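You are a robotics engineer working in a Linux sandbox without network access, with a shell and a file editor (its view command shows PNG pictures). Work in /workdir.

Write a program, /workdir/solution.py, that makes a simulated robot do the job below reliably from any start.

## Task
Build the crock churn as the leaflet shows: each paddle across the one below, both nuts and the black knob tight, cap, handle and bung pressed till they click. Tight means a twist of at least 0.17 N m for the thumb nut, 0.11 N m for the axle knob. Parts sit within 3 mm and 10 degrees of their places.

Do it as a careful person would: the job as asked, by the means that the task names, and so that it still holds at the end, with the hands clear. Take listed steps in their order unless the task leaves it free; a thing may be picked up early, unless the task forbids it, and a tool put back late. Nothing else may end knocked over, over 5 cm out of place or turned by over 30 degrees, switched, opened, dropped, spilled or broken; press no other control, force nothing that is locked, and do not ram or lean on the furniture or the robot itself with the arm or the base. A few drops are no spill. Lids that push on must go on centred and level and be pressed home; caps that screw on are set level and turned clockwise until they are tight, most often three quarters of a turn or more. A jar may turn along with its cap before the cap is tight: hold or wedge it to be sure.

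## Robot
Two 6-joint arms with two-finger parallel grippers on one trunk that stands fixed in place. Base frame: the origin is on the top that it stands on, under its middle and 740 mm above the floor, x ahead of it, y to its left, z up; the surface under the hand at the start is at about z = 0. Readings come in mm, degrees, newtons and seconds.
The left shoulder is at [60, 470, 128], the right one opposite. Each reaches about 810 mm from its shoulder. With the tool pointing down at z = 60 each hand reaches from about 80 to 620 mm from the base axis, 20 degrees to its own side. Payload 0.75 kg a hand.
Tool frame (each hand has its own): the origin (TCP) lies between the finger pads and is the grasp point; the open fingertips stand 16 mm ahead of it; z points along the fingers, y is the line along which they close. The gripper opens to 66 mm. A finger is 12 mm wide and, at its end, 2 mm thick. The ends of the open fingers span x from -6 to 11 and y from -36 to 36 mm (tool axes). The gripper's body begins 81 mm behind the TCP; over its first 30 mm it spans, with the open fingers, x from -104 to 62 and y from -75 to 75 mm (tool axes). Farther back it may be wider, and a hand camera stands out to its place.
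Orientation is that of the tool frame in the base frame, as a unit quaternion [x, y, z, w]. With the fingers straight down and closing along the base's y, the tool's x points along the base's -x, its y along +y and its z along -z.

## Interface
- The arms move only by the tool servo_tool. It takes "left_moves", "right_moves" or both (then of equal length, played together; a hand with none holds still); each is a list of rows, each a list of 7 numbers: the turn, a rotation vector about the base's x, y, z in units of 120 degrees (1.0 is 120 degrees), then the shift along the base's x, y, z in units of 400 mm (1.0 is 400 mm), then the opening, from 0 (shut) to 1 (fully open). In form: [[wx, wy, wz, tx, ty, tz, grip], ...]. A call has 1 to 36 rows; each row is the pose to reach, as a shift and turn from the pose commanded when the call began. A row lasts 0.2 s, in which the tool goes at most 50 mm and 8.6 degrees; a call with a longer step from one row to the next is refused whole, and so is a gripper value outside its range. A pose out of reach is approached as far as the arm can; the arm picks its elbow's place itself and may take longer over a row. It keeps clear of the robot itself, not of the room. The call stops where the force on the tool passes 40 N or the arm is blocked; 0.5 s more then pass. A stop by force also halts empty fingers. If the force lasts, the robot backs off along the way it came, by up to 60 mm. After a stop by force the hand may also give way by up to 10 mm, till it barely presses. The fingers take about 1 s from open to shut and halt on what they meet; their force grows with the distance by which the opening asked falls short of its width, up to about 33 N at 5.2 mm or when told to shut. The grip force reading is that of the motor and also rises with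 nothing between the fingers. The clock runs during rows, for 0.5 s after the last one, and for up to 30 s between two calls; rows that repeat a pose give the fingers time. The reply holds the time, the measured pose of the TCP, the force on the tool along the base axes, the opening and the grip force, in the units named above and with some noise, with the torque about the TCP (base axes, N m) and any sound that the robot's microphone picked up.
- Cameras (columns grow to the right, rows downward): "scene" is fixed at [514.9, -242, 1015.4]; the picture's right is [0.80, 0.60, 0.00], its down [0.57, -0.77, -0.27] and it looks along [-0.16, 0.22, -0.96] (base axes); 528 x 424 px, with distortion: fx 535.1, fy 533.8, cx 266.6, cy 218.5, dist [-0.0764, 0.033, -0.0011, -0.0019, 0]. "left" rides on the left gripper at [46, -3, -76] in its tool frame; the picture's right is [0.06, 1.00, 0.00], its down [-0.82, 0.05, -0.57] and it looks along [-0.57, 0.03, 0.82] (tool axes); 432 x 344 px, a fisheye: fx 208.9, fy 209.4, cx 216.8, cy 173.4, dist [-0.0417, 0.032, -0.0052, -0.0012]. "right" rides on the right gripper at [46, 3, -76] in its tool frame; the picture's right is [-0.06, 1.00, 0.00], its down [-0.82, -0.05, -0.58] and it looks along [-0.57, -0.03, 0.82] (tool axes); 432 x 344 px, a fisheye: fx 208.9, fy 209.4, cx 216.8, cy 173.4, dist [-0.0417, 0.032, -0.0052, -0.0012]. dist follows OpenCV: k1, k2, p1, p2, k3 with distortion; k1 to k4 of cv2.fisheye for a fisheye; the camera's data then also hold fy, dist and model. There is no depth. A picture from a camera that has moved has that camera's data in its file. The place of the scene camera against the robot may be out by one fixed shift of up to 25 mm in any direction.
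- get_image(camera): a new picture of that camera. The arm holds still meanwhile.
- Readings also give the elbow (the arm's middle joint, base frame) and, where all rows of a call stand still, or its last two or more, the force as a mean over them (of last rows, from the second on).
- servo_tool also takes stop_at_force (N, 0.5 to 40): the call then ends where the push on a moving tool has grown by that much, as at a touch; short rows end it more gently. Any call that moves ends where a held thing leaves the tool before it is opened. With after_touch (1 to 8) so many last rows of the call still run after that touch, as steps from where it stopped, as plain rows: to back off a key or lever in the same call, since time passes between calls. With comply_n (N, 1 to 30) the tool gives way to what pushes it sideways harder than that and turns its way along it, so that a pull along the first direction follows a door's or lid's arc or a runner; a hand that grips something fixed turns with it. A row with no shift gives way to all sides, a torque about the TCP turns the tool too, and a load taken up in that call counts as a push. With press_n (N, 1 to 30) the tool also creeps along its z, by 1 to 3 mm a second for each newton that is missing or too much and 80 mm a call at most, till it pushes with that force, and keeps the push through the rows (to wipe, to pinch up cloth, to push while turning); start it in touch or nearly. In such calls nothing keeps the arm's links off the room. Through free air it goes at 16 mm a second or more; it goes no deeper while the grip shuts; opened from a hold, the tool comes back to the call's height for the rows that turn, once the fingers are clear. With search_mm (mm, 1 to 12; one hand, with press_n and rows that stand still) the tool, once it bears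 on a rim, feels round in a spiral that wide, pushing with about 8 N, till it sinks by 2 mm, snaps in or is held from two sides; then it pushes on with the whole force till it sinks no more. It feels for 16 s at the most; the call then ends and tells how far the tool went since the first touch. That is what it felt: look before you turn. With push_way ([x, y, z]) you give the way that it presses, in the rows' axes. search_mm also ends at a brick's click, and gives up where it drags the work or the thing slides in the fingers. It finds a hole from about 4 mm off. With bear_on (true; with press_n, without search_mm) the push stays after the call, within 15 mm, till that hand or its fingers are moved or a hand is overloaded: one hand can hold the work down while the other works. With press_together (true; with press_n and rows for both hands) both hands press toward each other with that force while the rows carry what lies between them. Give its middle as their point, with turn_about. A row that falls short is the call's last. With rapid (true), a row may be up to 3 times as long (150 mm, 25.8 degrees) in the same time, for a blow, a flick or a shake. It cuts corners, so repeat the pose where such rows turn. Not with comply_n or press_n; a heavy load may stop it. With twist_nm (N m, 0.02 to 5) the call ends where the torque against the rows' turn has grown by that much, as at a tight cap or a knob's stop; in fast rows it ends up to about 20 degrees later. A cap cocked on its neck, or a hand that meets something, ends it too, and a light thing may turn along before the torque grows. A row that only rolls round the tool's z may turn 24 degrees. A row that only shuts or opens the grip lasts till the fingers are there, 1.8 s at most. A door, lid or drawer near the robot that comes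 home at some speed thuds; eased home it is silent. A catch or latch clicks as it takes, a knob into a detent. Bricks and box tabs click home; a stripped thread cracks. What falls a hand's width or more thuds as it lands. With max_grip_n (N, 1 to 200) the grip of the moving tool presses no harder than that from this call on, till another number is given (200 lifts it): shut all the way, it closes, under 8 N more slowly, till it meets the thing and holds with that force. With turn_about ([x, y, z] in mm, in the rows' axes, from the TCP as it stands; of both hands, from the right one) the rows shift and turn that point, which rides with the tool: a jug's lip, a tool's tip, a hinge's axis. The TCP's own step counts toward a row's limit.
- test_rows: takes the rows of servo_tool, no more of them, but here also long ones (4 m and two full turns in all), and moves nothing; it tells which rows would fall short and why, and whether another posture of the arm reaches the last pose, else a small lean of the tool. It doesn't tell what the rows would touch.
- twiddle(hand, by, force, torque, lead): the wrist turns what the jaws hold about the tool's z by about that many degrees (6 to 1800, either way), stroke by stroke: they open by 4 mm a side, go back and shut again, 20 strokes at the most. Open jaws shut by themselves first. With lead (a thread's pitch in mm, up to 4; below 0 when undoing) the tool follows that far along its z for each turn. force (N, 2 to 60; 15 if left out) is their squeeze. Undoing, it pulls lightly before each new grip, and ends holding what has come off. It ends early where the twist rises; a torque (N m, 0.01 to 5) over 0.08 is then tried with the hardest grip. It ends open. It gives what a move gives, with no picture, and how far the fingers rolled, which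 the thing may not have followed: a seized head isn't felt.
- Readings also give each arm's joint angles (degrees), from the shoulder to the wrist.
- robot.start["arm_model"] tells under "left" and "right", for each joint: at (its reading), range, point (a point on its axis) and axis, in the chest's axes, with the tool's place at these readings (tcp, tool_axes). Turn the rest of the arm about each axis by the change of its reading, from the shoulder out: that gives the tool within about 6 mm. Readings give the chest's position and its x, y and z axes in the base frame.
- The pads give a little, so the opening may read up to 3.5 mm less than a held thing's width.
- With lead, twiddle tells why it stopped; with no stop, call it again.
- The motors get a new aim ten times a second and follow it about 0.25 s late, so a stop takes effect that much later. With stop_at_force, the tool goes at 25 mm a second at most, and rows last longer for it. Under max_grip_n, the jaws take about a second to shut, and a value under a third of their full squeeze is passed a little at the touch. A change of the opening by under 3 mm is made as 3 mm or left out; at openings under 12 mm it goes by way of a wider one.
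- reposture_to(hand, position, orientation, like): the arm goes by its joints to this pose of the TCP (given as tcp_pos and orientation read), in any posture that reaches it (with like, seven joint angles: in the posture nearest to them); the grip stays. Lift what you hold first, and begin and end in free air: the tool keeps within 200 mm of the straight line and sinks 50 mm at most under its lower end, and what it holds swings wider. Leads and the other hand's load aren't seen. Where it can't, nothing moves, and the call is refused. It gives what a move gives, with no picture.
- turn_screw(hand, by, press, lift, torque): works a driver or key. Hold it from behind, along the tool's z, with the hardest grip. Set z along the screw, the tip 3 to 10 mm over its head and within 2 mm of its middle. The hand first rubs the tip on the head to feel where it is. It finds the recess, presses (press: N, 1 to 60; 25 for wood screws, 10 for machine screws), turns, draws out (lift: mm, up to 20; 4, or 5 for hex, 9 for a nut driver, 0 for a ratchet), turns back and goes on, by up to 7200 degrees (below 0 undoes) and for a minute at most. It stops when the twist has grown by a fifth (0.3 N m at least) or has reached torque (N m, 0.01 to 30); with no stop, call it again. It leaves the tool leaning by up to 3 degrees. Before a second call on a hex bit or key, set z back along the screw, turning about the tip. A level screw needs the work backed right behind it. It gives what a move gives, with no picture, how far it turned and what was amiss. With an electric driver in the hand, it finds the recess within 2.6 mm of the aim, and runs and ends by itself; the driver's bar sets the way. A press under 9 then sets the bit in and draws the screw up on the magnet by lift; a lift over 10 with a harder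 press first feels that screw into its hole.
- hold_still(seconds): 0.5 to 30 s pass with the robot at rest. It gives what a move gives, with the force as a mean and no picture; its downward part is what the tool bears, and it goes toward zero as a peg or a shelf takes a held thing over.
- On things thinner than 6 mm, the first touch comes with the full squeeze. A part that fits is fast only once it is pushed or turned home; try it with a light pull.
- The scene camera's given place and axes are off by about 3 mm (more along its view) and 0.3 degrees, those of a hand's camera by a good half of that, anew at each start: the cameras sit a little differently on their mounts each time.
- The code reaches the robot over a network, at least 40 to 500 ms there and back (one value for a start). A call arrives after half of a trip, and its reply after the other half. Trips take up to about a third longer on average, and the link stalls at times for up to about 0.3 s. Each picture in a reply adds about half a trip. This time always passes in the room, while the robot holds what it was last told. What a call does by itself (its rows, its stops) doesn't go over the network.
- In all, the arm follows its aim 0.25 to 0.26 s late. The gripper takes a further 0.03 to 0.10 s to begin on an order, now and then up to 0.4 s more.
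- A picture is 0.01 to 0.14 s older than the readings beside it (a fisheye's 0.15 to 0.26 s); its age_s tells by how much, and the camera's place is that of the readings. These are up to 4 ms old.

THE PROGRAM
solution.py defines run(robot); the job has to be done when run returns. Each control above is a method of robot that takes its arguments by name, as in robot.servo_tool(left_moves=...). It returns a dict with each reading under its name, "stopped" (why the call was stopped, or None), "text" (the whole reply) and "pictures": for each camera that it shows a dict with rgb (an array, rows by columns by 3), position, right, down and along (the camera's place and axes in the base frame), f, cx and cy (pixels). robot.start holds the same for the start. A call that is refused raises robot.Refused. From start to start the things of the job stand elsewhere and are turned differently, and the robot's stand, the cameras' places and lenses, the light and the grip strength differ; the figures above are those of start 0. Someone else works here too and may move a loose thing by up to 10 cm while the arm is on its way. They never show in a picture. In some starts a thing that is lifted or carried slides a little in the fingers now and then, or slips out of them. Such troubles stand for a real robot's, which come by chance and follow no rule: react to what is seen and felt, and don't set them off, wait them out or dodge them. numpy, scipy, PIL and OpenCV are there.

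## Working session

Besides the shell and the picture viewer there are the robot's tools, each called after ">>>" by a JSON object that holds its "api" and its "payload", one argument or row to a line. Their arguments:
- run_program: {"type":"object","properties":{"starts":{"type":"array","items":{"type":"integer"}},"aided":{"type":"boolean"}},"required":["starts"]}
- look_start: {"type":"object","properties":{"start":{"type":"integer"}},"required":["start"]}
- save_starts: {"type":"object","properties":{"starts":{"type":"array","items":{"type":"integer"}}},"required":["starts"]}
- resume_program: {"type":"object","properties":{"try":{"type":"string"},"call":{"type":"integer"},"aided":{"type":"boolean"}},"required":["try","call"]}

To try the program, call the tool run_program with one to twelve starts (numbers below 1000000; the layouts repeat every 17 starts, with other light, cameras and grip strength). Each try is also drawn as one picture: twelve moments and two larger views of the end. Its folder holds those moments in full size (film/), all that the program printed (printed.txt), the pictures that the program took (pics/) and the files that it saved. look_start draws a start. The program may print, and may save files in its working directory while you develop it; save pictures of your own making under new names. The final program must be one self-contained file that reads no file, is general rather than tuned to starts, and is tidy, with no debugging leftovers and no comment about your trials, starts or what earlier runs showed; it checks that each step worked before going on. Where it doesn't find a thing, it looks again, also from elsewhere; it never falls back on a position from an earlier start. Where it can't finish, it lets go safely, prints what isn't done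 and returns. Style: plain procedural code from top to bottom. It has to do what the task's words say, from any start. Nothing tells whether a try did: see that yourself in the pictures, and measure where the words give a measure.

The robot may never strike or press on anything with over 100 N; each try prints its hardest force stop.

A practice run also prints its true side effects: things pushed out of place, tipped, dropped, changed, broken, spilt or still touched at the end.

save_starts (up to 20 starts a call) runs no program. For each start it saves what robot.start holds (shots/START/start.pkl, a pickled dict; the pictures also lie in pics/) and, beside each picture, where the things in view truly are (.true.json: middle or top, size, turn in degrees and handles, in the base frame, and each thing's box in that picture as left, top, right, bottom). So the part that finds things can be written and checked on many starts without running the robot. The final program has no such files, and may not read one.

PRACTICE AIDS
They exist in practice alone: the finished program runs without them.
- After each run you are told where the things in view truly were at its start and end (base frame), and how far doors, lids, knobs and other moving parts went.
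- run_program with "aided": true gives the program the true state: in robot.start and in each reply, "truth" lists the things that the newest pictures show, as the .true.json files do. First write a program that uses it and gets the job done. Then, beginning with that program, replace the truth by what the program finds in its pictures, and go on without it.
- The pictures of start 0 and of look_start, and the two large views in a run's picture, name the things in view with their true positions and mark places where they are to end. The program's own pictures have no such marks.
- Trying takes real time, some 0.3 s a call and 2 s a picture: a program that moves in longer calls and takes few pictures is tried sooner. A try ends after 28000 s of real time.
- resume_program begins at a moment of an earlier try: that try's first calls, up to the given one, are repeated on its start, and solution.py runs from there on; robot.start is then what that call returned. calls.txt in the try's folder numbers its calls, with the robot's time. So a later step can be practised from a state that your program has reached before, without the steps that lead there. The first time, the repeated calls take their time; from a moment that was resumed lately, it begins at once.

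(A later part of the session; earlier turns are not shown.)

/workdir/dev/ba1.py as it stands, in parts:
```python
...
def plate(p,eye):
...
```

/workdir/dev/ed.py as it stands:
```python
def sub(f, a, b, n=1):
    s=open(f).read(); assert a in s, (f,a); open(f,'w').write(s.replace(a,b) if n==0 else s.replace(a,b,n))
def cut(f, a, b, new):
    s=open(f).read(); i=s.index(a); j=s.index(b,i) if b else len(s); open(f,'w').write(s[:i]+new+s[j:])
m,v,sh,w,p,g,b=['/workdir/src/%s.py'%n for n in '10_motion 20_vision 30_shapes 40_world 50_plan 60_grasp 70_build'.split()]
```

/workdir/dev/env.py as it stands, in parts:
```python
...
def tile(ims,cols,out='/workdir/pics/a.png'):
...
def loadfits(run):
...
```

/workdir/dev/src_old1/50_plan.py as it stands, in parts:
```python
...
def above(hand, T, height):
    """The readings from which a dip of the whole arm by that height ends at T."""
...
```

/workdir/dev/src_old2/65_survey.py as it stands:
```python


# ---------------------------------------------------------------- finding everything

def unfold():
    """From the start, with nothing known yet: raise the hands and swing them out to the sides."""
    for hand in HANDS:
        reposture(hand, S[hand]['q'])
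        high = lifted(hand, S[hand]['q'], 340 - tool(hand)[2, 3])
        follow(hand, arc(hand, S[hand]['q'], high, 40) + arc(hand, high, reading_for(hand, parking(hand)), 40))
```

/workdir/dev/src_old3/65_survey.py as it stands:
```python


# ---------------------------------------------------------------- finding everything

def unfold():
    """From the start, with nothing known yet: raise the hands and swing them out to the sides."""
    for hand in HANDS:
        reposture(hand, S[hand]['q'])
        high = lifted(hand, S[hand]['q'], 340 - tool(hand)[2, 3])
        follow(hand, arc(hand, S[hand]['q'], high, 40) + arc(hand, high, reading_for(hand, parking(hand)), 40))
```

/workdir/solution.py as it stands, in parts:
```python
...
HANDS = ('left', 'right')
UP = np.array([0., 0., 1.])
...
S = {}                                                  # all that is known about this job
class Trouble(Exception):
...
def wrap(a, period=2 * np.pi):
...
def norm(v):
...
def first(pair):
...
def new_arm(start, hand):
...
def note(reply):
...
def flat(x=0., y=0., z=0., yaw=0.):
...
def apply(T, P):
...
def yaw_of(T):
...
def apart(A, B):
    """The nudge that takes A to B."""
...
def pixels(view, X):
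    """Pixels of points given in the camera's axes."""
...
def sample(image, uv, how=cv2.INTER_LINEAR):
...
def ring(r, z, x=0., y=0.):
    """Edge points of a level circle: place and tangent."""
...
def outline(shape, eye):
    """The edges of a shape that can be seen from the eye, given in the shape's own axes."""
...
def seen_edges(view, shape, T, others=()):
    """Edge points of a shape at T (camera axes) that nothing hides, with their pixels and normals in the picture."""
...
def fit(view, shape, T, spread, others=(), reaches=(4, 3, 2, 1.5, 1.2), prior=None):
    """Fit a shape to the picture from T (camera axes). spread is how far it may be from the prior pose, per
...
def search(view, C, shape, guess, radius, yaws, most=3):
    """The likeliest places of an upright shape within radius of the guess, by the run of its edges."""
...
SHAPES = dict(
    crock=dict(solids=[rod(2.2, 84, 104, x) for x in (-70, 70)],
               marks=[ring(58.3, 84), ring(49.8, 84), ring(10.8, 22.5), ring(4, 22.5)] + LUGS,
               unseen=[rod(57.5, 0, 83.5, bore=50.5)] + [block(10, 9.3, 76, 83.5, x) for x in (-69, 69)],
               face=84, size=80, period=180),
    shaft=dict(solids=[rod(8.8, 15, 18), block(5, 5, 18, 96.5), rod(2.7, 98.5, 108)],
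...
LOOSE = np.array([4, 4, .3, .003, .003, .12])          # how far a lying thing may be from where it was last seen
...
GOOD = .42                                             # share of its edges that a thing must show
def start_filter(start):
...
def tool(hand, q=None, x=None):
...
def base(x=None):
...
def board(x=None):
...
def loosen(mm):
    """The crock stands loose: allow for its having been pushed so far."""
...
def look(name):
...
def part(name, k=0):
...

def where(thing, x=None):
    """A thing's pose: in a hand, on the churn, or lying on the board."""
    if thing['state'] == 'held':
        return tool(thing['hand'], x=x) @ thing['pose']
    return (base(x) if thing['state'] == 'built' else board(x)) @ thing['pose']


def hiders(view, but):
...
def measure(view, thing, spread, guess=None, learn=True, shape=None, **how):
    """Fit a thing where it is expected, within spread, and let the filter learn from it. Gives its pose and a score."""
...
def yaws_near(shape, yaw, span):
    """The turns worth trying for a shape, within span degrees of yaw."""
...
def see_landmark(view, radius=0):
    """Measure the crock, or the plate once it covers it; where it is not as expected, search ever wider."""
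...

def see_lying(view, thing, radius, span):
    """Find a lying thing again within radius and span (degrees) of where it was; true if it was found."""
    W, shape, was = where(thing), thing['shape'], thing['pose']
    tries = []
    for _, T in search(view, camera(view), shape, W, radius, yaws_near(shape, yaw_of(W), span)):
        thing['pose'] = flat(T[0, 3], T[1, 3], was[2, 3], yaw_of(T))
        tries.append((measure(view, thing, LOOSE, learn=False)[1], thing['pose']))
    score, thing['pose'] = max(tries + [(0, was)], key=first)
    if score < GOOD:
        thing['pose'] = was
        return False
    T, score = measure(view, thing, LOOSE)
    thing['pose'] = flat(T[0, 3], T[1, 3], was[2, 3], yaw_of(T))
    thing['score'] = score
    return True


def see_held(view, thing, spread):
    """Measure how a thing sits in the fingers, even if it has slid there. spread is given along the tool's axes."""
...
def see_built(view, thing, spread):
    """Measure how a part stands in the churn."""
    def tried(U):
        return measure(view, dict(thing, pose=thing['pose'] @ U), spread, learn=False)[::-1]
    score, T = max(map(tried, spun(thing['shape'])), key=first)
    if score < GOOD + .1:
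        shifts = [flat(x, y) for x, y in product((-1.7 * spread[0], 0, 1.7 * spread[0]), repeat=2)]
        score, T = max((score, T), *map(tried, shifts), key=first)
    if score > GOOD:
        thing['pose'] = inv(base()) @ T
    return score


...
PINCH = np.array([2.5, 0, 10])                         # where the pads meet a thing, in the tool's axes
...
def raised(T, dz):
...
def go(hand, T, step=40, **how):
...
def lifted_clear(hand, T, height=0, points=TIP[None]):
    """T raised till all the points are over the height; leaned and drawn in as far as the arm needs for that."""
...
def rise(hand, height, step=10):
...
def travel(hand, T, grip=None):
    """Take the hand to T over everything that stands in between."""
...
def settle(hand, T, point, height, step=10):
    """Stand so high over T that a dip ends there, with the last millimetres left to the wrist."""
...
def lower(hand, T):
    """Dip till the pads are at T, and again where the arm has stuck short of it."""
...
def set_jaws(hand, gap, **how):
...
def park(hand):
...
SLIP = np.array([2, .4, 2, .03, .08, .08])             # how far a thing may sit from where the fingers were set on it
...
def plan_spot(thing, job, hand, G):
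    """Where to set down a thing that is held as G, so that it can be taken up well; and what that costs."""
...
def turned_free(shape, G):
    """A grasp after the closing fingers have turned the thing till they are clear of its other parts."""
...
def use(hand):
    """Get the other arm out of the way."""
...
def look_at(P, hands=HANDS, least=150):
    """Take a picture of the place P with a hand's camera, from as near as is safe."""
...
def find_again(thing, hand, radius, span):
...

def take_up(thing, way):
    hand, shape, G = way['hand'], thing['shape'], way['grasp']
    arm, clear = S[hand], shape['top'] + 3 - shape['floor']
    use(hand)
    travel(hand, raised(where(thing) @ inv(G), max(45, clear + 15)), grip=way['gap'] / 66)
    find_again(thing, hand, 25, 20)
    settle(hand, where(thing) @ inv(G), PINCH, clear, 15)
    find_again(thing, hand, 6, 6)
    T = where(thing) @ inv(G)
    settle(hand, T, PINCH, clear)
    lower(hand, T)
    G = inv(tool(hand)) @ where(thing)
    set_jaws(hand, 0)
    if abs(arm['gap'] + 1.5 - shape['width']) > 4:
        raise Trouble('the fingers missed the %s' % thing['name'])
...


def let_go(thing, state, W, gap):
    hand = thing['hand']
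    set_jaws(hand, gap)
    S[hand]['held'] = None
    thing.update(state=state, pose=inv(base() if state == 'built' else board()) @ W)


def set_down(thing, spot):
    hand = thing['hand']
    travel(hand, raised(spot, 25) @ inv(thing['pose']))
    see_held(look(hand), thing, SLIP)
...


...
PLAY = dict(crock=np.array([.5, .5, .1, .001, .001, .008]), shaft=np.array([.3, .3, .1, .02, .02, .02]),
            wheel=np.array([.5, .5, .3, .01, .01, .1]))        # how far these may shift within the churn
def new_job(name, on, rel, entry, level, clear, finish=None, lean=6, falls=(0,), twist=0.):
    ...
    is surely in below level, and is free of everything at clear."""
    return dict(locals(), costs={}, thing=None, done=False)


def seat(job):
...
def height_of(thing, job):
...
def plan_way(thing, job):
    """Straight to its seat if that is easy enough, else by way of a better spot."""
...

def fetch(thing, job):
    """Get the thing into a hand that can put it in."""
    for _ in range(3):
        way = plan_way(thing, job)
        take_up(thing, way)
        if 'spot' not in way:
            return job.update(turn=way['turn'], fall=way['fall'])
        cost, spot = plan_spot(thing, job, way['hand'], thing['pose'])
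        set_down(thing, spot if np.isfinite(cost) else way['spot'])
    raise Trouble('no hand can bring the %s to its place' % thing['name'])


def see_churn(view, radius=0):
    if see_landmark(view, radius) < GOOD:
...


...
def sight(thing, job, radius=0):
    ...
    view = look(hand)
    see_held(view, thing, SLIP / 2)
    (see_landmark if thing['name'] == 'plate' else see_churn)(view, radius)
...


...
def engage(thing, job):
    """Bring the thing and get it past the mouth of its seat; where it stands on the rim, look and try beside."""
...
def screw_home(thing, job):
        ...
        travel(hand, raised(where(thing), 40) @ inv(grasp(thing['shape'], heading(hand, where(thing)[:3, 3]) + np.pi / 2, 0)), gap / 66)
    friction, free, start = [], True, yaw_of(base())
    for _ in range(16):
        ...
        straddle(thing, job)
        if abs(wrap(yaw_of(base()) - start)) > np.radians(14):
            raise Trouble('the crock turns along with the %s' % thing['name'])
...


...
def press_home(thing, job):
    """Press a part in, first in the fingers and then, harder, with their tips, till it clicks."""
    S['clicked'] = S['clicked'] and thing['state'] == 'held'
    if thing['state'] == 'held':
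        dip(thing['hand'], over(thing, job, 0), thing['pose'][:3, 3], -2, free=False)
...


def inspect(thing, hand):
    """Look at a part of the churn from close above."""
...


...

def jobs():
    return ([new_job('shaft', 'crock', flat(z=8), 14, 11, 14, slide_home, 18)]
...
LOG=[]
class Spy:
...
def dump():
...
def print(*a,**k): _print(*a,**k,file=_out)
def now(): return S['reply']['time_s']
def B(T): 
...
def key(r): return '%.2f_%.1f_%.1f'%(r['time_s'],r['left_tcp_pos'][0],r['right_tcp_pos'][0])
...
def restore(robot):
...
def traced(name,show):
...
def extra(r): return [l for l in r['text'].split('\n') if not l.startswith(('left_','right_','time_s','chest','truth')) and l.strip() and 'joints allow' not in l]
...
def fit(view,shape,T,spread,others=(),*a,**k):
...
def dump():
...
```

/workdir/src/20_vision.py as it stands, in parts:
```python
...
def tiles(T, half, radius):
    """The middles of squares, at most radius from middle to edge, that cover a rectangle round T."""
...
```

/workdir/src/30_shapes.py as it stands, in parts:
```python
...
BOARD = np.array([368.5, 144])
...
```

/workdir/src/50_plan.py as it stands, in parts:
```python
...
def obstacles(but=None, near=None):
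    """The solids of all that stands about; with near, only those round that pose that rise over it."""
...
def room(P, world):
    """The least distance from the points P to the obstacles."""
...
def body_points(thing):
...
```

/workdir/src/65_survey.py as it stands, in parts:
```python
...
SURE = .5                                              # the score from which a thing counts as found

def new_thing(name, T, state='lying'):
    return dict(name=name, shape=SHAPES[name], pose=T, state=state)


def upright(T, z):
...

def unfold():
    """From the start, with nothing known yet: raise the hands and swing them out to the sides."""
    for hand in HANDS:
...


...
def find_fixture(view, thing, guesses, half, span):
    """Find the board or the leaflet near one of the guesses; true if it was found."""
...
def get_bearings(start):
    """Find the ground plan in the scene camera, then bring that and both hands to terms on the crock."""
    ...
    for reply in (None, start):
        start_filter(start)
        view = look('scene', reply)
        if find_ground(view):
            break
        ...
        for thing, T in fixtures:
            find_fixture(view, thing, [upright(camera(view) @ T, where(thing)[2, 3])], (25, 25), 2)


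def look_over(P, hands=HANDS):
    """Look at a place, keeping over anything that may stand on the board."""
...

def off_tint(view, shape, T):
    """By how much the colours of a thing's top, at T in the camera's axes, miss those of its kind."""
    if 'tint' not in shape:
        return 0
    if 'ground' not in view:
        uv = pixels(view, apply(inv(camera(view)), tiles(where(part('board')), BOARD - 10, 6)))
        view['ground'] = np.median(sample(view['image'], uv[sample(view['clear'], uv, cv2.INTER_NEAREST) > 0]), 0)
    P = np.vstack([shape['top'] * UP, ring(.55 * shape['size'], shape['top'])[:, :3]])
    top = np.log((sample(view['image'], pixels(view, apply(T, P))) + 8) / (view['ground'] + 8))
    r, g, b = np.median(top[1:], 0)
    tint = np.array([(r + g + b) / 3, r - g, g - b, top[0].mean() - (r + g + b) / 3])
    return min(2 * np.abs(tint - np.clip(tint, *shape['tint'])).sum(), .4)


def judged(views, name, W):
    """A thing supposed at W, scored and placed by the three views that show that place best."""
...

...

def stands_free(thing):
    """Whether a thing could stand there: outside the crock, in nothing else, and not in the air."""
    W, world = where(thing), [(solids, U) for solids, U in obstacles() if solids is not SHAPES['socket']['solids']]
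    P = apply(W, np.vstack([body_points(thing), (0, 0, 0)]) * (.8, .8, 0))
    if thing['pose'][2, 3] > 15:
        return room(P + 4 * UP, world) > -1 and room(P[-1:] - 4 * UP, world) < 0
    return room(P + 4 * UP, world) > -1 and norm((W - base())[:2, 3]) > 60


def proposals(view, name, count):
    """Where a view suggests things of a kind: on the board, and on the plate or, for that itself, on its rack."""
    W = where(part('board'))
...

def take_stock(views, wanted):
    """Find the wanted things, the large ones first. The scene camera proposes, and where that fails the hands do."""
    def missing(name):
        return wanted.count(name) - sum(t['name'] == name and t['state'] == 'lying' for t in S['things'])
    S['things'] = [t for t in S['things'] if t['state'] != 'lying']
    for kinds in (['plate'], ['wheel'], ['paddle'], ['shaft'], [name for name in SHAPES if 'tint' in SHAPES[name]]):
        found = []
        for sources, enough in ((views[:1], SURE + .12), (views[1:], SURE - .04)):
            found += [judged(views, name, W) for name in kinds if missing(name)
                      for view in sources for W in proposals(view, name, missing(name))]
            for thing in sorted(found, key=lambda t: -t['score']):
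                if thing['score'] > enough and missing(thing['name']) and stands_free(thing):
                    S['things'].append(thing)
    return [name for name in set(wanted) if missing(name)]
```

```bash
cd /workdir; cat > dev/t.py <<'E'
exec(open('/workdir/dev/ed.py').read())
sv='/workdir/src/65_survey.py'
# vision helpers
sub(w,'''def see_lying(view, thing, radius, span):''','''def off_tint(view, shape, T):
    """By how much the colours of a thing's top, at T in the camera's axes, miss those of its kind."""
    if 'tint' not in shape:
        return 0
    if 'ground' not in view:
        uv = pixels(view, apply(inv(camera(view)), tiles(where(part('board')), BOARD - 10, 6)))
        view['ground'] = np.median(sample(view['image'], uv[sample(view['clear'], uv, cv2.INTER_NEAREST) > 0]), 0)
    P = np.vstack([shape['top'] * UP, ring(.55 * shape['size'], shape['top'])[:, :3]])
    top = np.log((sample(view['image'], pixels(view, apply(T, P))) + 8) / (view['ground'] + 8))
    r, g, b = np.median(top[1:], 0)
    tint = np.array([(r + g + b) / 3, r - g, g - b, top[0].mean() - (r + g + b) / 3])
    return min(2 * np.abs(tint - np.clip(tint, *shape['tint'])).sum(), .4)


def see_lying(view, thing, radius, span):''')
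cut(sv,'def off_tint','def judged','')
sub(w,'''        tries.append((measure(view, thing, LOOSE, learn=False)[1], thing['pose']))''','''        U, score = measure(view, thing, LOOSE, learn=False)
        tries.append((score - off_tint(view, shape, inv(camera(view)) @ U) / 2, thing['pose']))''')
sub(w,'''    if score < GOOD:
        raise Trouble('the %s cannot be made out in the fingers' % thing['name'])
    thing['pose'] = G
    return score''','''    if score > GOOD:
        thing['pose'] = G
    return score''')
sub(w,'''def where(thing, x=None):''','''def lying(name):
    return [t for t in S['things'] if t['name'] == name and t['state'] == 'lying']


def where(thing, x=None):''')
# taking up
cut(g,'def take_up','def let_go','''def mind_held(view, thing, spread):
    if see_held(view, thing, spread) < GOOD:
        raise Trouble('the %s cannot be made out in the fingers' % thing['name'])


def take_up(thing, way):
    """Take a thing up; false if it turns out to lie otherwise than the grasp was planned for."""
    hand, shape, G, planned = way['hand'], thing['shape'], way['grasp'], where(thing)
    arm, clear = S[hand], shape['top'] + 3 - shape['floor']
    use(hand)
    travel(hand, raised(planned @ inv(G), max(45, clear + 15)), grip=way['gap'] / 66)
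    find_again(thing, hand, 25, 180 if shape['size'] < 40 else 20)
    moved = apart(planned, where(thing))
    if norm(moved[:2]) > 15 or abs(moved[5]) > np.radians(10):
        return False
    settle(hand, where(thing) @ inv(G), PINCH, clear, 15)
    find_again(thing, hand, 6, 6)
    T = where(thing) @ inv(G)
    settle(hand, T, PINCH, clear)
    lower(hand, T)
    G = inv(tool(hand)) @ where(thing)
    set_jaws(hand, 0)
    if abs(arm['gap'] + 1.5 - shape['width']) > 4:
        raise Trouble('the fingers missed the %s' % thing['name'])
    G[1, 3] -= apply(G, np.r_[shape.get('at', (0, 0)), shape['floor'] + 8])[1]
    thing.update(state='held', hand=hand, origin=where(thing), pose=turned_free(shape, G))
    arm['held'] = thing
    go(hand, lifted_clear(hand, raised(T, 30)), 10)
    mind_held(look(hand), thing, SLIP)
    return True


''')
sub(g,'''def set_down(thing, spot):
    hand = thing['hand']
''','''def set_down(thing, job, spot):
    """Lay a held thing where it is best taken up again; failing that, on the given spot."""
    hand = thing['hand']
    if norm((where(thing) - seat(job))[:2, 3]) < 20 and height_of(thing, job) < job['clear'] + 15:
        rise(hand, job['clear'] + 20 - height_of(thing, job), 8)
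    cost, best = plan_spot(thing, job, hand, thing['pose'])
    spot = best if np.isfinite(cost) else spot
''')
cut(b,'def fetch','def see_churn','''def fetch(thing, job):
    """Get the thing into a hand that can put it in."""
    for _ in range(5):
        way = plan_way(thing, job)
        if take_up(thing, way):
            if 'spot' not in way:
                return job.update(turn=way['turn'], fall=way['fall'])
            set_down(thing, job, way['spot'])
    raise Trouble('no hand can bring the %s to its place' % thing['name'])


''')
sub(b,"    see_held(view, thing, SLIP / 2)","    mind_held(view, thing, SLIP / 2)")
sub(b,"    S['clicked'] = S['clicked'] and thing['state'] == 'held'\n","")
sub(b,"    hand = thing['hand']\n    loosen(1.5)\n    make_sure_it_fits","    hand, S['clicked'] = thing['hand'], False\n    loosen(1.5)\n    make_sure_it_fits")
sub(b,"costs={}, thing=None, done=False)","costs={}, thing=None, turn=0., fall=0, finished=False)")
sub(b,"friction, free, start = [], True, yaw_of(base())","friction, free = [], True")
sub(b,"abs(wrap(yaw_of(base()) - start)) > np.radians(14)","abs(wrap(yaw_of(base()) - yaw_of(S['stood']))) > np.radians(20)")
cut(b,'def inspect','def jobs','''def inspect(thing, hands, least=150):
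    """Look at a part of the churn from close above."""
    view = look_at(apply(where(thing), thing['shape']['top'] * UP), hands, least)
    loosen(1.5)
    see_churn(view, 8)
    return view


def cover(plate):
    """From now on the plate stands for the churn; find the studs and the shaft against it."""
    shaft = part('shaft')
    shaft['pose'] = flat(z=8, yaw=wrap(yaw_of(S['top paddle']['pose']), np.pi / 2))
    S['landmark'] = plate
    view = inspect(shaft, [plate['hand']])
    see_built(view, part('crock'), 2 * PLAY['crock'])
    see_built(view, shaft, PLAY['shaft'])


def is_home(thing, job):
    off = apart(seat(job) @ flat(yaw=job['turn']), where(thing))
    return norm(off[:2]) < 4 and abs(off[2]) < 5


def check(thing, job):
    """Make sure that a part sits in its place."""
    if thing['name'] == 'plate':
        return cover(thing)
    score = see_built(inspect(thing, [thing['hand']]), thing, np.array([1, 1, 2.5, .01, .01, .1]))
    if score < GOOD or not is_home(thing, job):
        raise Trouble('the %s is not in its place' % thing['name'])


''')
cut(sv,'def judged','def stands_free','''def on_board(W):
    return all(np.abs((inv(where(part('board'))) @ W)[:2, 3]) < BOARD)


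def judged(views, name, W):
    """A thing supposed at W, scored and placed by the three views that show that place best."""
    W = W if on_board(W) else upright(W, board()[2, 3] - 10)
    thing, shape = new_thing(name, inv(board()) @ W), SHAPES[name]

    def worth(view):
        T = inv(camera(view)) @ W
        seen = len(seen_edges(view, shape, T, hiders(view, thing))[0]) / len(outline(shape, inv(T)[:3, 3]))
        return (view['f'] / norm(T[:3, 3])) ** 2 * max(seen - .6, 1e-6) * (T[2, 3] > 0)
    marks = []
    for weight, view in sorted(((worth(view), view) for view in views), key=first, reverse=True)[:3]:
        C = camera(view)
        for _, U in search(view, C, shape, W, 14, yaws_near(shape, yaw_of(W), 180 if shape['size'] < 40 else 6), 1):
            T, _, score = fit(view, shape, inv(C) @ U, LOOSE + (0, 0, 2, .01, .01, 0), hiders(view, thing))
            marks.append((weight, score - off_tint(view, shape, T), C @ T))
    score = sum(weight * score for weight, score, _ in marks) / (sum(map(first, marks)) + 1e-3) - .12 * (not on_board(W))
    return dict(thing, score=score, pose=upright(marks[0][2] if marks else W, thing['pose'][2, 3]))


''')
cut(sv,'def take_stock',None,'''def take_stock(views, wanted):
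    """Find the wanted things, the large ones first. The scene camera proposes, and where that fails the hands do."""
    def missing(name):
        return wanted.count(name) - len(lying(name))
    S['things'] = [t for t in S['things'] if t['state'] != 'lying']
    for kinds in (['plate'], ['wheel'], ['paddle'], ['shaft'], [name for name in SHAPES if 'tint' in SHAPES[name]]):
        found = []
        for sources, enough in ((views[:1], SURE + .06), (views[1:], SURE - .04)):
            found += [judged(views, name, W) for name in kinds if missing(name)
                      for view in sources for W in proposals(view, name, missing(name))]
            for thing in sorted(found, key=lambda t: -t['score']):
                if thing['score'] > enough and missing(thing['name']) and stands_free(thing):
                    S['things'].append(thing)


def survey(todo):
    """Find the parts for the jobs still to do: from afar with the arms out of the way, then from close above."""
    for hand in HANDS:
        park(hand)
    views = [look('scene')]
    see_landmark(views[0])
    for P in sorted(tiles(where(part('board')), BOARD, 100), key=lambda P: P[1]):
        try:
            views.append(look_over(P))
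        except Trouble as trouble:
            print('Passing over a part of the board: %s.' % trouble)
    take_stock(views, [job['name'] for job in todo])
    for job in todo:
        job['costs'] = {}
    for name, stand in (('shaft', 'socket'), ('plate', 'rack')):
        if lying(name) and all(t['name'] != stand for t in S['things']):
            S['things'].append(new_thing(stand, part(name)['pose'], 'fixed'))
''')
open('/workdir/src/80_run.py','w').write('''

# ---------------------------------------------------------------- the whole job, and what to do when a step fails

def free_hands(job):
    """Put down or let go of what the hands have, and lift them clear."""
    for hand in HANDS:
        arm, thing = S[hand], S[hand]['held']
        if thing and arm['gap'] > thing['shape']['width'] - 6:
            set_down(thing, job, thing['origin'])
        elif thing:
            arm['held'], thing['state'] = None, 'lying'
        if tool(hand)[2, 3] < 220:
            set_jaws(hand, max(arm['gap'], SHAPES[job['name']]['width'] + 10) * (arm['gap'] > 3), max_grip_n=200)
            rise(hand, 45)


def look_at_seat(job):
    """The best match of the part on its seat, at any height, with its score."""
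    home = inv(base()) @ seat(job) @ flat(yaw=job['turn'])
    view = inspect(new_thing(job['name'], home, 'built'), HANDS, 190)
    things = [new_thing(job['name'], raised(home, height), 'built') for height in np.arange(0, job['entry'] + 5, 5)]
    return max(((see_built(view, thing, np.array([1.5, 1.5, 2.5, .05, .05, .15])), thing) for thing in things), key=first)


def recover(job, todo):
    """After trouble, find out where the part has got to: onto its seat, or somewhere on the board."""
    thing, hand = job['thing'], job['thing'].get('hand')
    was_held = thing['state'] == 'held' and S[hand]['gap'] > thing['shape']['width'] - 6
    free_hands(job)
    if was_held:
        return
    thing['state'] = 'lying'
    S['things'] = [t for t in S['things'] if t is not thing]
    score, found = look_at_seat(job) if hand else (0, None)
    if score < SURE + .05:
        survey(todo)
        others = lying(job['name'])
        if score < GOOD or len(others) == [j['name'] for j in todo].count(job['name']) and min(t['score'] for t in others) > score:
            job['finished'] = False
            return
    job['thing'] = dict(found, hand=hand)
    S['things'].append(job['thing'])
    resumable = job['finish'] in (screw_home, press_home) and height_of(found, job) < job['level'] + 2
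    if not is_home(found, job):
        job['finished'] = False
    if not (resumable or is_home(found, job)):
        job['thing'].update(state='lying', pose=inv(board()) @ upright(where(found), where(found)[2, 3]))


def put_in(job, todo):
    """Fetch a job's part, put it in and check it; a part that is on its seat already is only finished."""
    if job['thing'] is None or job['thing']['state'] != 'built':
        if not lying(job['name']):
            survey(todo)
        if not lying(job['name']):
            raise Trouble('the %s cannot be found' % job['name'])
        job['thing'] = min(lying(job['name']), key=lambda t: norm((where(t) - seat(job))[:2, 3]))
        fetch(job['thing'], job)
        engage(job['thing'], job)
    thing = job['thing']
    if not job['finished'] and (thing['state'] == 'held' or job['finish'] in (screw_home, press_home)):
        job['finish'](thing, job)
    job['finished'] = True
    check(thing, job)
    if thing['name'] == 'paddle':
        S['top paddle'] = thing


def insist(job, todo):
    """Do a job, with a few fresh tries after trouble; true if it is done."""
    for attempt in range(6):
        try:
            if attempt and job['thing']:
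                recover(job, todo)
            put_in(job, todo)
            return True
        except (Trouble, S['robot'].Refused) as trouble:
            print('Trouble with the %s: %s.' % (job['name'], trouble))
    return False


def run(robot):
    S.clear()
    S['robot'], todo = robot, jobs()
    for hand in HANDS:
        new_arm(robot.start, hand)
    note(robot.start)
    try:
        get_bearings(robot.start)
        while todo and insist(todo[0], todo):
            todo.pop(0)
        if todo:
            free_hands(todo[0])
        for hand in HANDS:
            park(hand)
    except (Trouble, robot.Refused) as trouble:
        print('Stopped: %s.' % trouble)
    print('Not done: %s.' % ', '.join(job['name'] for job in todo) if todo else 'The churn is built.')
''')
sub(sv,'''    unfold()
    for reply in (None, start):''','''    start_filter(start)
    unfold()
    for reply in (None, start):''')
sub(sv,'''            find_fixture(view, thing, [upright(camera(view) @ T, where(thing)[2, 3])], (25, 25), 2)
''','''            find_fixture(view, thing, [upright(camera(view) @ T, where(thing)[2, 3])], (25, 25), 2)
    S['stood'] = base()
''')
E
python dev/t.py
cat > dev/u.py <<'E'
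_run=run
def _L(): return ' '.join('%s %.2f %s'%(t['name'],t.get('score',0),(inv(base())@where(t))[:3,3].round().astype(int).tolist()+[round(np.degrees(yaw_of(inv(base())@where(t))))]) for t in S['things'] if t['state']=='lying')
traced('survey',lambda r,*a:'cpu %.0f %s'%(time.process_time(),_L()))
traced('find_ground',lambda r,v:'%s board %s leaflet %s'%(r,B(where(part('board'))),B(where(part('leaflet')))))
traced('get_bearings',lambda r,v:'board %s leaflet %s'%(B(where(part('board'))),B(where(part('leaflet')))))
traced('look_at_seat',lambda r,j:'%.2f %s'%(r[0],B(where(r[1]))))
traced('recover',lambda r,j,t:'%s finished %s'%(j['thing']['state'],j['finished']))
traced('plan_way',lambda r,t,j:'%s %s cost %.0f %s'%(t['name'],r['hand'],r['cost'],'relay' if 'spot' in r else ''))
_put_in=put_in; _recover=recover; _insist=insist
def loud(f):
    def g(*a):
        try: return f(*a)
        except Exception as e:
            tb=[x.name for x in traceback.extract_tb(e.__traceback__) if x.name not in('g',)]
            print('TROUBLE',repr(e) if not isinstance(e,Trouble) else e,'@',now(),'#%d'%(len(LOG)-1),'/'.join(tb),extra(S['reply'])); raise
    return g
put_in=loud(_put_in); recover=loud(_recover)
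def insist(job,todo):
    print('-----',14-len(todo),job['name']); r=_insist(job,todo)
    if r and CK: S['todo']=todo[1:]; checkpoint(job['name'])
    return r
def run(robot):
    robot=Spy(robot)
    try:
        if robot.start['time_s']>0:
            S['robot']=robot; restore(robot); S['calls0']=0; todo=S['todo']
            for j in todo: j['finish']=globals()[j['finish']] if isinstance(j['finish'],str) else j['finish']
            while todo and insist(todo[0],todo): todo.pop(0)
            for h in HANDS: park(h)
        else: _run(robot)
        look('scene')
    except Exception: print(traceback.format_exc()); _print('CRASH',traceback.format_exc()[-300:])
    finally: dump()
def checkpoint(tag):
    d={k:v for k,v in S.items() if k not in('robot',)}; d['todo']=[dict(j,finish=j['finish'].__name__) for j in d['todo']]
    n=max(i for i,x in enumerate(LOG) if 'left_tcp_pos' in x[2])
    pickle.dump(d,open('/workdir/ck/%s.pkl'%key(S['reply']),'wb')); print('== CHECKPOINT',tag,'call',n,'t',now())
CK=True
E
./mk u; python - <<'E'
import re
s=open('/workdir/solution.py').read()
print(len(s))
E
cat > dev/t.py <<'E'
exec(open('/workdir/dev/env.py').read())
# does the tint mislead in close views of lying things?
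exec(open('/workdir/dev/truthworld.py').read())
out={}
for s in (17,18,19,20,22,23,24,25):
    L,F=loadfits('024_start%d'%s)
    for c in sorted(set(f['call'] for f in F)):
        P=[f for f in F if f['call']==c and 'tint' in SHAPES[f['name']] and (f['C']@f['T'])[2,3]<25 and f['score']>.45]
        if not P: continue
        f=max(P,key=lambda f:f['score']); S['x']=np.r_[np.zeros(24),f['base'][:2,3],yaw_of(f['base']),f['base'][2,3]]
        S['things']=[dict(name='board',shape=SHAPES['board'],pose=upright(base()@flat(0,-40),0),state='fixed')]
        camera=lambda v,C=f['C']:C
        out.setdefault(f['name'],[]).append(off_tint(f['view'],SHAPES[f['name']],f['T']))
for k,v in out.items(): print(k,len(v),np.sort(v)[-8:])
E
python dev/t.py
```

```text
86810
nut 50 [0.   0.   0.   0.   0.   0.05 0.13 0.4 ]
pinion 30 [0. 0. 0. 0. 0. 0. 0. 0.]
cap 30 [0.   0.   0.   0.   0.   0.   0.   0.02]
knob 32 [0.02 0.05 0.09 0.1  0.1  0.16 0.2  0.2 ]
handle 32 [0.4 0.4 0.4 0.4 0.4 0.4 0.4 0.4]
bung 28 [0.4 0.4 0.4 0.4 0.4 0.4 0.4 0.4]
```

```bash
cd /workdir; cat > dev/t.py <<'E'
exec(open('/workdir/dev/env.py').read())
exec(open('/workdir/dev/truthworld.py').read())
out={}; ims=[]
for s in (17,18,19,20,22,23,24,25):
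    L,F=loadfits('024_start%d'%s)
    for c in sorted(set(f['call'] for f in F)):
        P=[f for f in F if f['call']==c and 'tint' in SHAPES[f['name']] and (f['C']@f['T'])[2,3]<25 and f['score']>.45]
        if not P: continue
        f=max(P,key=lambda f:f['score']); S['x']=np.r_[np.zeros(24),f['base'][:2,3],yaw_of(f['base']),f['base'][2,3]]
        S['things']=[dict(name='board',shape=SHAPES['board'],pose=upright(base()@flat(0,-40),0),state='fixed')]
        camera=lambda v,C=f['C']:C
        o=off_tint(f['view'],SHAPES[f['name']],f['T'])
        if o>.1:
            print(s,c,f['name'],'%.2f'%o,f['view']['ground'],(inv(base())@f['C']@f['T'])[:3,3].round())
            if len(ims)<6 and c%3==0: ims.append(f['view']['rgb'][...,::-1].copy())
tile(ims,3)
E
python dev/t.py | head -40
```

```text
17 451 knob 0.16 [198.57 181.84 155.56] [288.  51.  -0.]
17 635 handle 0.33 [196.94 182.   157.  ] [265.  53.  -0.]
17 677 bung 0.15 [197.   179.81 153.97] [308. -60.  -0.]
17 680 bung 0.40 [191.   173.68 146.4 ] [308. -60.  -0.]
18 672 knob 0.20 [217.47 199.19 173.05] [196.  82.   0.]
18 839 handle 0.11 [188.82 174.97 142.14] [ 339. -124.   -0.]
18 842 handle 0.40 [203.03 189.66 153.17] [ 340. -124.    0.]
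18 857 handle 0.25 [200.   180.91 157.62] [196.  82.  -0.]
18 860 handle 0.40 [203.   185.14 161.65] [196.  82.   0.]
18 899 bung 0.20 [158.12 137.98  97.23] [306. -54.  -0.]
18 914 bung 0.40 [199.36 182.66 160.05] [195.  83.  -0.]
18 917 bung 0.40 [222.41 204.82 178.69] [195.  83.   0.]
19 225 nut 0.13 [216.   206.61 188.1 ] [ 146. -141.    0.]
19 795 handle 0.21 [208.55 199.4  180.55] [ 339. -133.   -0.]
19 798 handle 0.40 [207.1  198.17 178.9 ] [ 338. -132.    0.]
19 813 handle 0.34 [184.75 175.44 158.73] [204.  73.   0.]
19 816 handle 0.40 [202.23 193.46 176.06] [204.  73.   0.]
19 853 bung 0.21 [173.53 157.82 126.33] [308. -63.  -0.]
19 868 bung 0.40 [198.12 189.25 172.68] [209.  75.  -0.]
19 871 bung 0.40 [204.51 195.82 177.06] [209.  75.  -0.]
20 886 handle 0.40 [211.3  196.33 172.61] [ 332. -134.    0.]
20 901 handle 0.17 [210.4  190.31 166.48] [175.  63.   0.]
20 904 handle 0.36 [199.81 186.78 163.78] [174.  64.   0.]
20 929 bung 0.17 [169.54 147.88 116.36] [300. -63.  -0.]
22 782 handle 0.31 [204.14 193.03 171.9 ] [ 341. -122.    0.]
22 785 handle 0.40 [177.32 168.36 149.86] [ 341. -121.    0.]
22 800 handle 0.28 [186.98 173.28 150.85] [197.  75.   0.]
22 803 handle 0.40 [192.08 178.68 156.  ] [198.  74.   0.]
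22 840 bung 0.28 [148.11 132.35 106.14] [307. -53.  -0.]
22 855 bung 0.40 [191.77 179.08 156.69] [197.  74.   0.]
22 858 bung 0.40 [214.07 200.6  176.69] [196.  75.   0.]
23 881 handle 0.12 [180.7  159.66 133.29] [ 342. -122.   -0.]
23 884 handle 0.40 [162.03 143.12 118.88] [ 342. -122.    0.]
23 899 handle 0.40 [177.9  163.5  138.87] [201.  75.   0.]
23 902 handle 0.40 [166.52 152.14 128.65] [200.  75.   0.]
23 929 bung 0.25 [131.72 110.09  84.25] [307. -52.  -0.]
23 944 bung 0.40 [184.47 168.87 142.88] [202.  75.  -0.]
23 947 bung 0.40 [177.45 163.41 137.76] [201.  75.  -0.]
24 202 nut 0.40 [182.5  166.95 138.97] [ 144. -141.    0.]
24 688 knob 0.20 [205.37 185.22 150.8 ] [201.  67.  -0.]
```

View /workdir/pics/a.png

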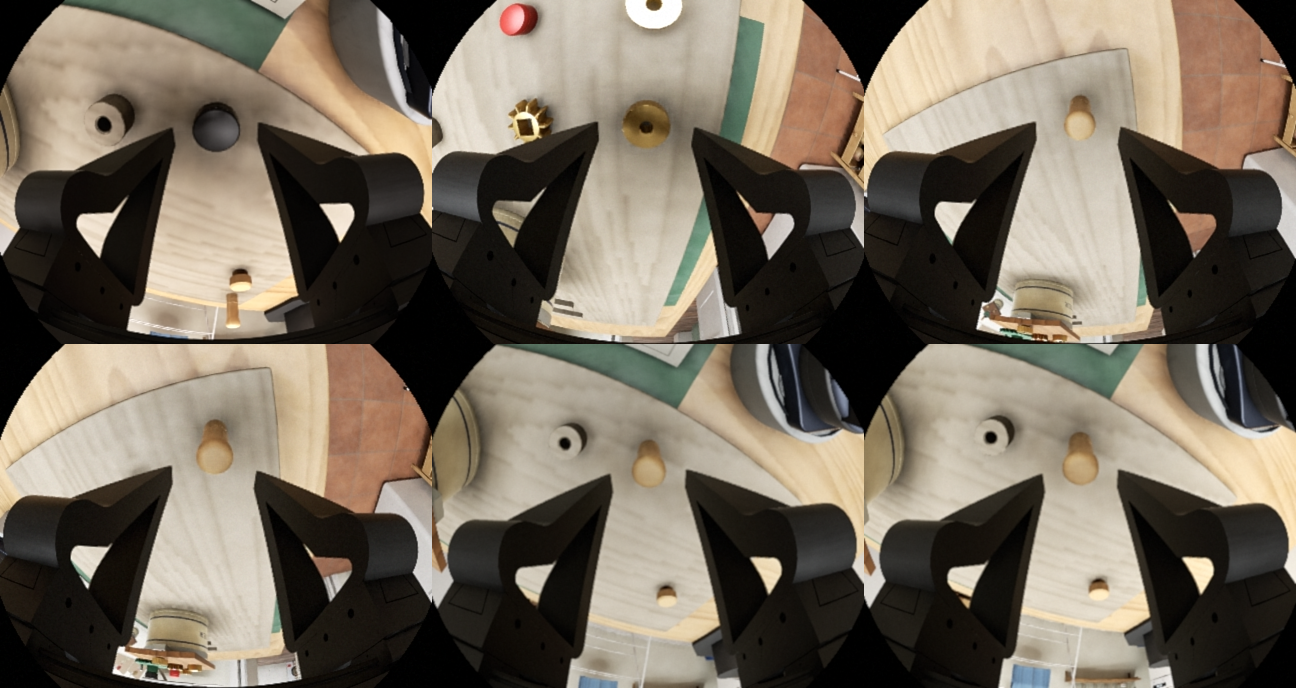

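```bash
cd /workdir; cat > dev/t.py <<'E'
exec(open('/workdir/dev/ed.py').read())
sv='/workdir/src/65_survey.py'
s=open(w).read(); i=s.index('def off_tint'); j=s.index('def see_lying'); body=s[i:j]; open(w,'w').write(s[:i]+s[j:])
sub(sv,'def on_board',body+'def on_board')
sub(w,'''        U, score = measure(view, thing, LOOSE, learn=False)
        tries.append((score - off_tint(view, shape, inv(camera(view)) @ U) / 2, thing['pose']))''','''        tries.append((measure(view, thing, LOOSE, learn=False)[1], thing['pose']))''')
cut(sv,'def stands_free','def proposals','''def stands_free(thing):
    """Whether a thing could stand there: outside the crock, in nothing but its own stand, and not in the air."""
    stand = next((t for t in S['things'] if t['name'] == STANDS.get(thing['name'])), None)
    W, world = where(thing), obstacles(stand)
    P = apply(W, np.vstack([body_points(thing), (0, 0, 0)]) * (.8, .8, 0))
    if thing['pose'][2, 3] > 15:
        return room(P + 4 * UP, world) > -1 and room(P[-1:] - 4 * UP, world) < 0
    return room(P + 4 * UP, world) > -1 and norm((W - base())[:2, 3]) > 60


''')
sub(sv,"for name, stand in (('shaft', 'socket'), ('plate', 'rack')):","for name, stand in STANDS.items():")
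sub(sv,"found\n\n\ndef new_thing","found\nSTANDS = dict(shaft='socket', plate='rack')             # what these parts stand on at first\n\n\ndef new_thing")
E
python dev/t.py; ./mk u
```

```text
(no output)
```

>>> {"api": "run_program", "payload": {
  "starts": [17,18,22,24]
}}

```text
start 17: the program ran to its end; ended at 1602 s after 881 calls; force stops 0; side effects: none; picture: runs/027_start17/film.png
truly, at the start (base frame, mm): churn crock middle [290.0, 31.0, 62.0], turned 46.0 degrees; dasher shaft middle [355.0, 170.0, 64.0], turned 46.0 degrees; churn paddle middle [139.0, -247.0, 17.0], turned 46.0 degrees; churn paddle middle [226.0, -158.0, 17.0], turned 46.0 degrees; churn paddle middle [183.0, -290.0, 17.0], turned 46.0 degrees; churn paddle middle [270.0, -201.0, 17.0], turned 46.0 degrees; gear plate middle [101.0, -121.0, 42.0], turned 46.0 degrees; brass pinion middle [441.0, 86.0, 16.0], turned 46.0 degrees; crank wheel middle [456.0, 246.0, 21.0], turned 46.0 degrees; thumb nut middle [491.0, 38.0, 16.0], turned 46.0 degrees; thumb nut middle [535.0, 82.0, 16.0], turned 46.0 degrees; shaft cap middle [484.0, 131.0, 17.0], turned 46.0 degrees; axle knob middle [578.0, 127.0, 16.0], turned 46.0 degrees; crank handle middle [620.0, 171.0, 35.0], turned 46.0 degrees; cork bung middle [549.0, 198.0, 21.0], turned 46.0 degrees; crock churn leaflet middle [169.0, 226.0, 133.0], turned 45.0 degrees
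truly, at the end (base frame, mm): churn crock middle [288.0, 34.0, 62.0], turned 39.0 degrees; gear plate middle [289.0, 34.0, 115.0], turned 40.0 degrees; brass pinion middle [288.0, 34.0, 111.0], turned 42.0 degrees; crank wheel middle [260.0, 69.0, 116.0], turned 39.0 degrees; thumb nut middle [233.0, -10.0, 111.0], turned -7.0 degrees; thumb nut middle [342.0, 78.0, 111.0], turned 7.0 degrees; shaft cap middle [288.0, 34.0, 125.0], turned 29.0 degrees; axle knob middle [259.0, 69.0, 134.0], turned 8.0 degrees; crank handle middle [245.0, 87.0, 138.0], turned 35.0 degrees; cork bung middle [312.0, 6.0, 119.0], turned 10.0 degrees; crock churn leaflet middle [169.0, 226.0, 133.0], turned 45.0 degrees

start 18: the program ran to its end; ended at 1716 s after 1044 calls; force stops 0; side effects: none; picture: runs/027_start18/film.png
truly, at the start (base frame, mm): churn crock middle [322.0, -60.0, 62.0], turned 135.0 degrees; dasher shaft middle [184.0, 7.0, 64.0], turned 135.0 degrees; churn paddle middle [598.0, -216.0, 17.0], turned 135.0 degrees; churn paddle middle [509.0, -127.0, 17.0], turned 135.0 degrees; churn paddle middle [641.0, -172.0, 17.0], turned 135.0 degrees; churn paddle middle [553.0, -83.0, 17.0], turned 135.0 degrees; gear plate middle [470.0, -251.0, 42.0], turned 135.0 degrees; brass pinion middle [269.0, 92.0, 16.0], turned 135.0 degrees; crank wheel middle [110.0, 110.0, 21.0], turned 135.0 degrees; thumb nut middle [318.0, 141.0, 16.0], turned 135.0 degrees; thumb nut middle [274.0, 185.0, 16.0], turned 135.0 degrees; shaft cap middle [225.0, 136.0, 17.0], turned 135.0 degrees; axle knob middle [230.0, 230.0, 16.0], turned 135.0 degrees; crank handle middle [187.0, 272.0, 35.0], turned 135.0 degrees; cork bung middle [159.0,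 202.0, 21.0], turned 135.0 degrees; crock churn leaflet middle [162.0, -227.0, 133.0], turned 136.0 degrees
truly, at the end (base frame, mm): churn crock middle [323.0, -63.0, 62.0], turned 131.0 degrees; gear plate middle [322.0, -62.0, 115.0], turned 132.0 degrees; brass pinion middle [322.0, -63.0, 111.0], turned 132.0 degrees; crank wheel middle [288.0, -92.0, 116.0], turned 131.0 degrees; thumb nut middle [369.0, -115.0, 111.0], turned 99.0 degrees; thumb nut middle [277.0, -10.0, 111.0], turned 112.0 degrees; shaft cap middle [323.0, -63.0, 125.0], turned 107.0 degrees; axle knob middle [288.0, -92.0, 134.0], turned 99.0 degrees; crank handle middle [270.0, -107.0, 138.0], turned 86.0 degrees; cork bung middle [350.0, -37.0, 118.0], turned 118.0 degrees; crock churn leaflet middle [162.0, -227.0, 133.0], turned 136.0 degrees

start 22: the program ran to its end; ended at 1893 s after 1168 calls; force stops 0; side effects: none; picture: runs/027_start22/film.png
truly, at the start (base frame, mm): churn crock middle [322.0, -60.0, 62.0], turned 135.0 degrees; dasher shaft middle [184.0, 7.0, 64.0], turned 135.0 degrees; churn paddle middle [598.0, -216.0, 17.0], turned 135.0 degrees; churn paddle middle [509.0, -127.0, 17.0], turned 135.0 degrees; churn paddle middle [641.0, -172.0, 17.0], turned 135.0 degrees; churn paddle middle [553.0, -83.0, 17.0], turned 135.0 degrees; gear plate middle [470.0, -251.0, 42.0], turned 135.0 degrees; brass pinion middle [269.0, 92.0, 16.0], turned 135.0 degrees; crank wheel middle [110.0, 110.0, 21.0], turned 135.0 degrees; thumb nut middle [318.0, 141.0, 16.0], turned 135.0 degrees; thumb nut middle [274.0, 185.0, 16.0], turned 135.0 degrees; shaft cap middle [225.0, 136.0, 17.0], turned 135.0 degrees; axle knob middle [230.0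, 230.0, 16.0], turned 135.0 degrees; crank handle middle [187.0, 272.0, 35.0], turned 135.0 degrees; cork bung middle [159.0, 202.0, 21.0], turned 135.0 degrees; crock churn board middle [350.0, -32.0, 13.0], turned 135.0 degrees
truly, at the end (base frame, mm): churn crock middle [324.0, -64.0, 62.0], turned 135.0 degrees; gear plate middle [324.0, -64.0, 115.0], turned 135.0 degrees; brass pinion middle [326.0, -63.0, 111.0], turned 136.0 degrees; crank wheel middle [292.0, -97.0, 116.0], turned 137.0 degrees; thumb nut middle [374.0, -114.0, 111.0], turned 41.0 degrees; thumb nut middle [275.0, -15.0, 111.0], turned 137.0 degrees; shaft cap middle [325.0, -63.0, 125.0], turned 78.0 degrees; axle knob middle [292.0, -97.0, 134.0], turned 105.0 degrees; crank handle middle [276.0, -114.0, 138.0], turned 92.0 degrees; cork bung middle [351.0, -37.0, 120.0], turned 120.0 degrees; crock churn leaflet middle [163.0, -219.0, 133.0], turned 135.0 degrees

start 24: the program ran to its end; ended at 700 s after 256 calls; force stops 0; side effects: none; picture: runs/027_start24/film.png
truly, at the start (base frame, mm): churn crock middle [320.0, -62.0, 62.0], turned 135.0 degrees; dasher shaft middle [181.0, 4.0, 64.0], turned 135.0 degrees; churn paddle middle [597.0, -215.0, 17.0], turned 135.0 degrees; churn paddle middle [508.0, -128.0, 17.0], turned 135.0 degrees; churn paddle middle [640.0, -171.0, 17.0], turned 135.0 degrees; churn paddle middle [551.0, -83.0, 17.0], turned 135.0 degrees; gear plate middle [470.0, -252.0, 42.0], turned 135.0 degrees; brass pinion middle [265.0, 90.0, 16.0], turned 135.0 degrees; crank wheel middle [106.0, 106.0, 21.0], turned 135.0 degrees; thumb nut middle [314.0, 140.0, 16.0], turned 135.0 degrees; thumb nut middle [270.0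, 183.0, 16.0], turned 135.0 degrees; shaft cap middle [221.0, 133.0, 17.0], turned 135.0 degrees; axle knob middle [225.0, 227.0, 16.0], turned 135.0 degrees; crank handle middle [183.0, 269.0, 35.0], turned 135.0 degrees; cork bung middle [155.0, 198.0, 21.0], turned 135.0 degrees; crock churn leaflet middle [163.0, -219.0, 133.0], turned 135.0 degrees
truly, at the end (base frame, mm): churn crock middle [320.0, -62.0, 62.0], turned 135.0 degrees; dasher shaft middle [320.0, -62.0, 72.0], turned 135.0 degrees; churn paddle middle [527.0, -191.0, 17.0], turned 136.0 degrees; churn paddle middle [320.0, -62.0, 44.0], turned -47.0 degrees; churn paddle middle [640.0, -171.0, 17.0], turned 135.0 degrees; churn paddle middle [320.0, -62.0, 57.0], turned -135.0 degrees; gear plate middle [470.0, -251.0, 42.0], turned 135.0 degrees; brass pinion middle [265.0, 90.0, 16.0], turned 135.0 degrees; crank wheel middle [106.0, 106.0, 21.0], turned 135.0 degrees; thumb nut middle [314.0, 140.0, 16.0], turned 135.0 degrees; thumb nut middle [270.0, 183.0, 16.0], turned 135.0 degrees; shaft cap middle [221.0, 133.0, 17.0], turned 135.0 degrees; axle knob middle [225.0, 227.0, 16.0], turned 135.0 degrees; crank handle middle [183.0, 269.0, 35.0], turned 135.0 degrees; cork bung middle [155.0, 198.0, 21.0], turned 135.0 degrees; crock churn leaflet middle [163.0, -219.0, 133.0], turned 135.0 degrees
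```

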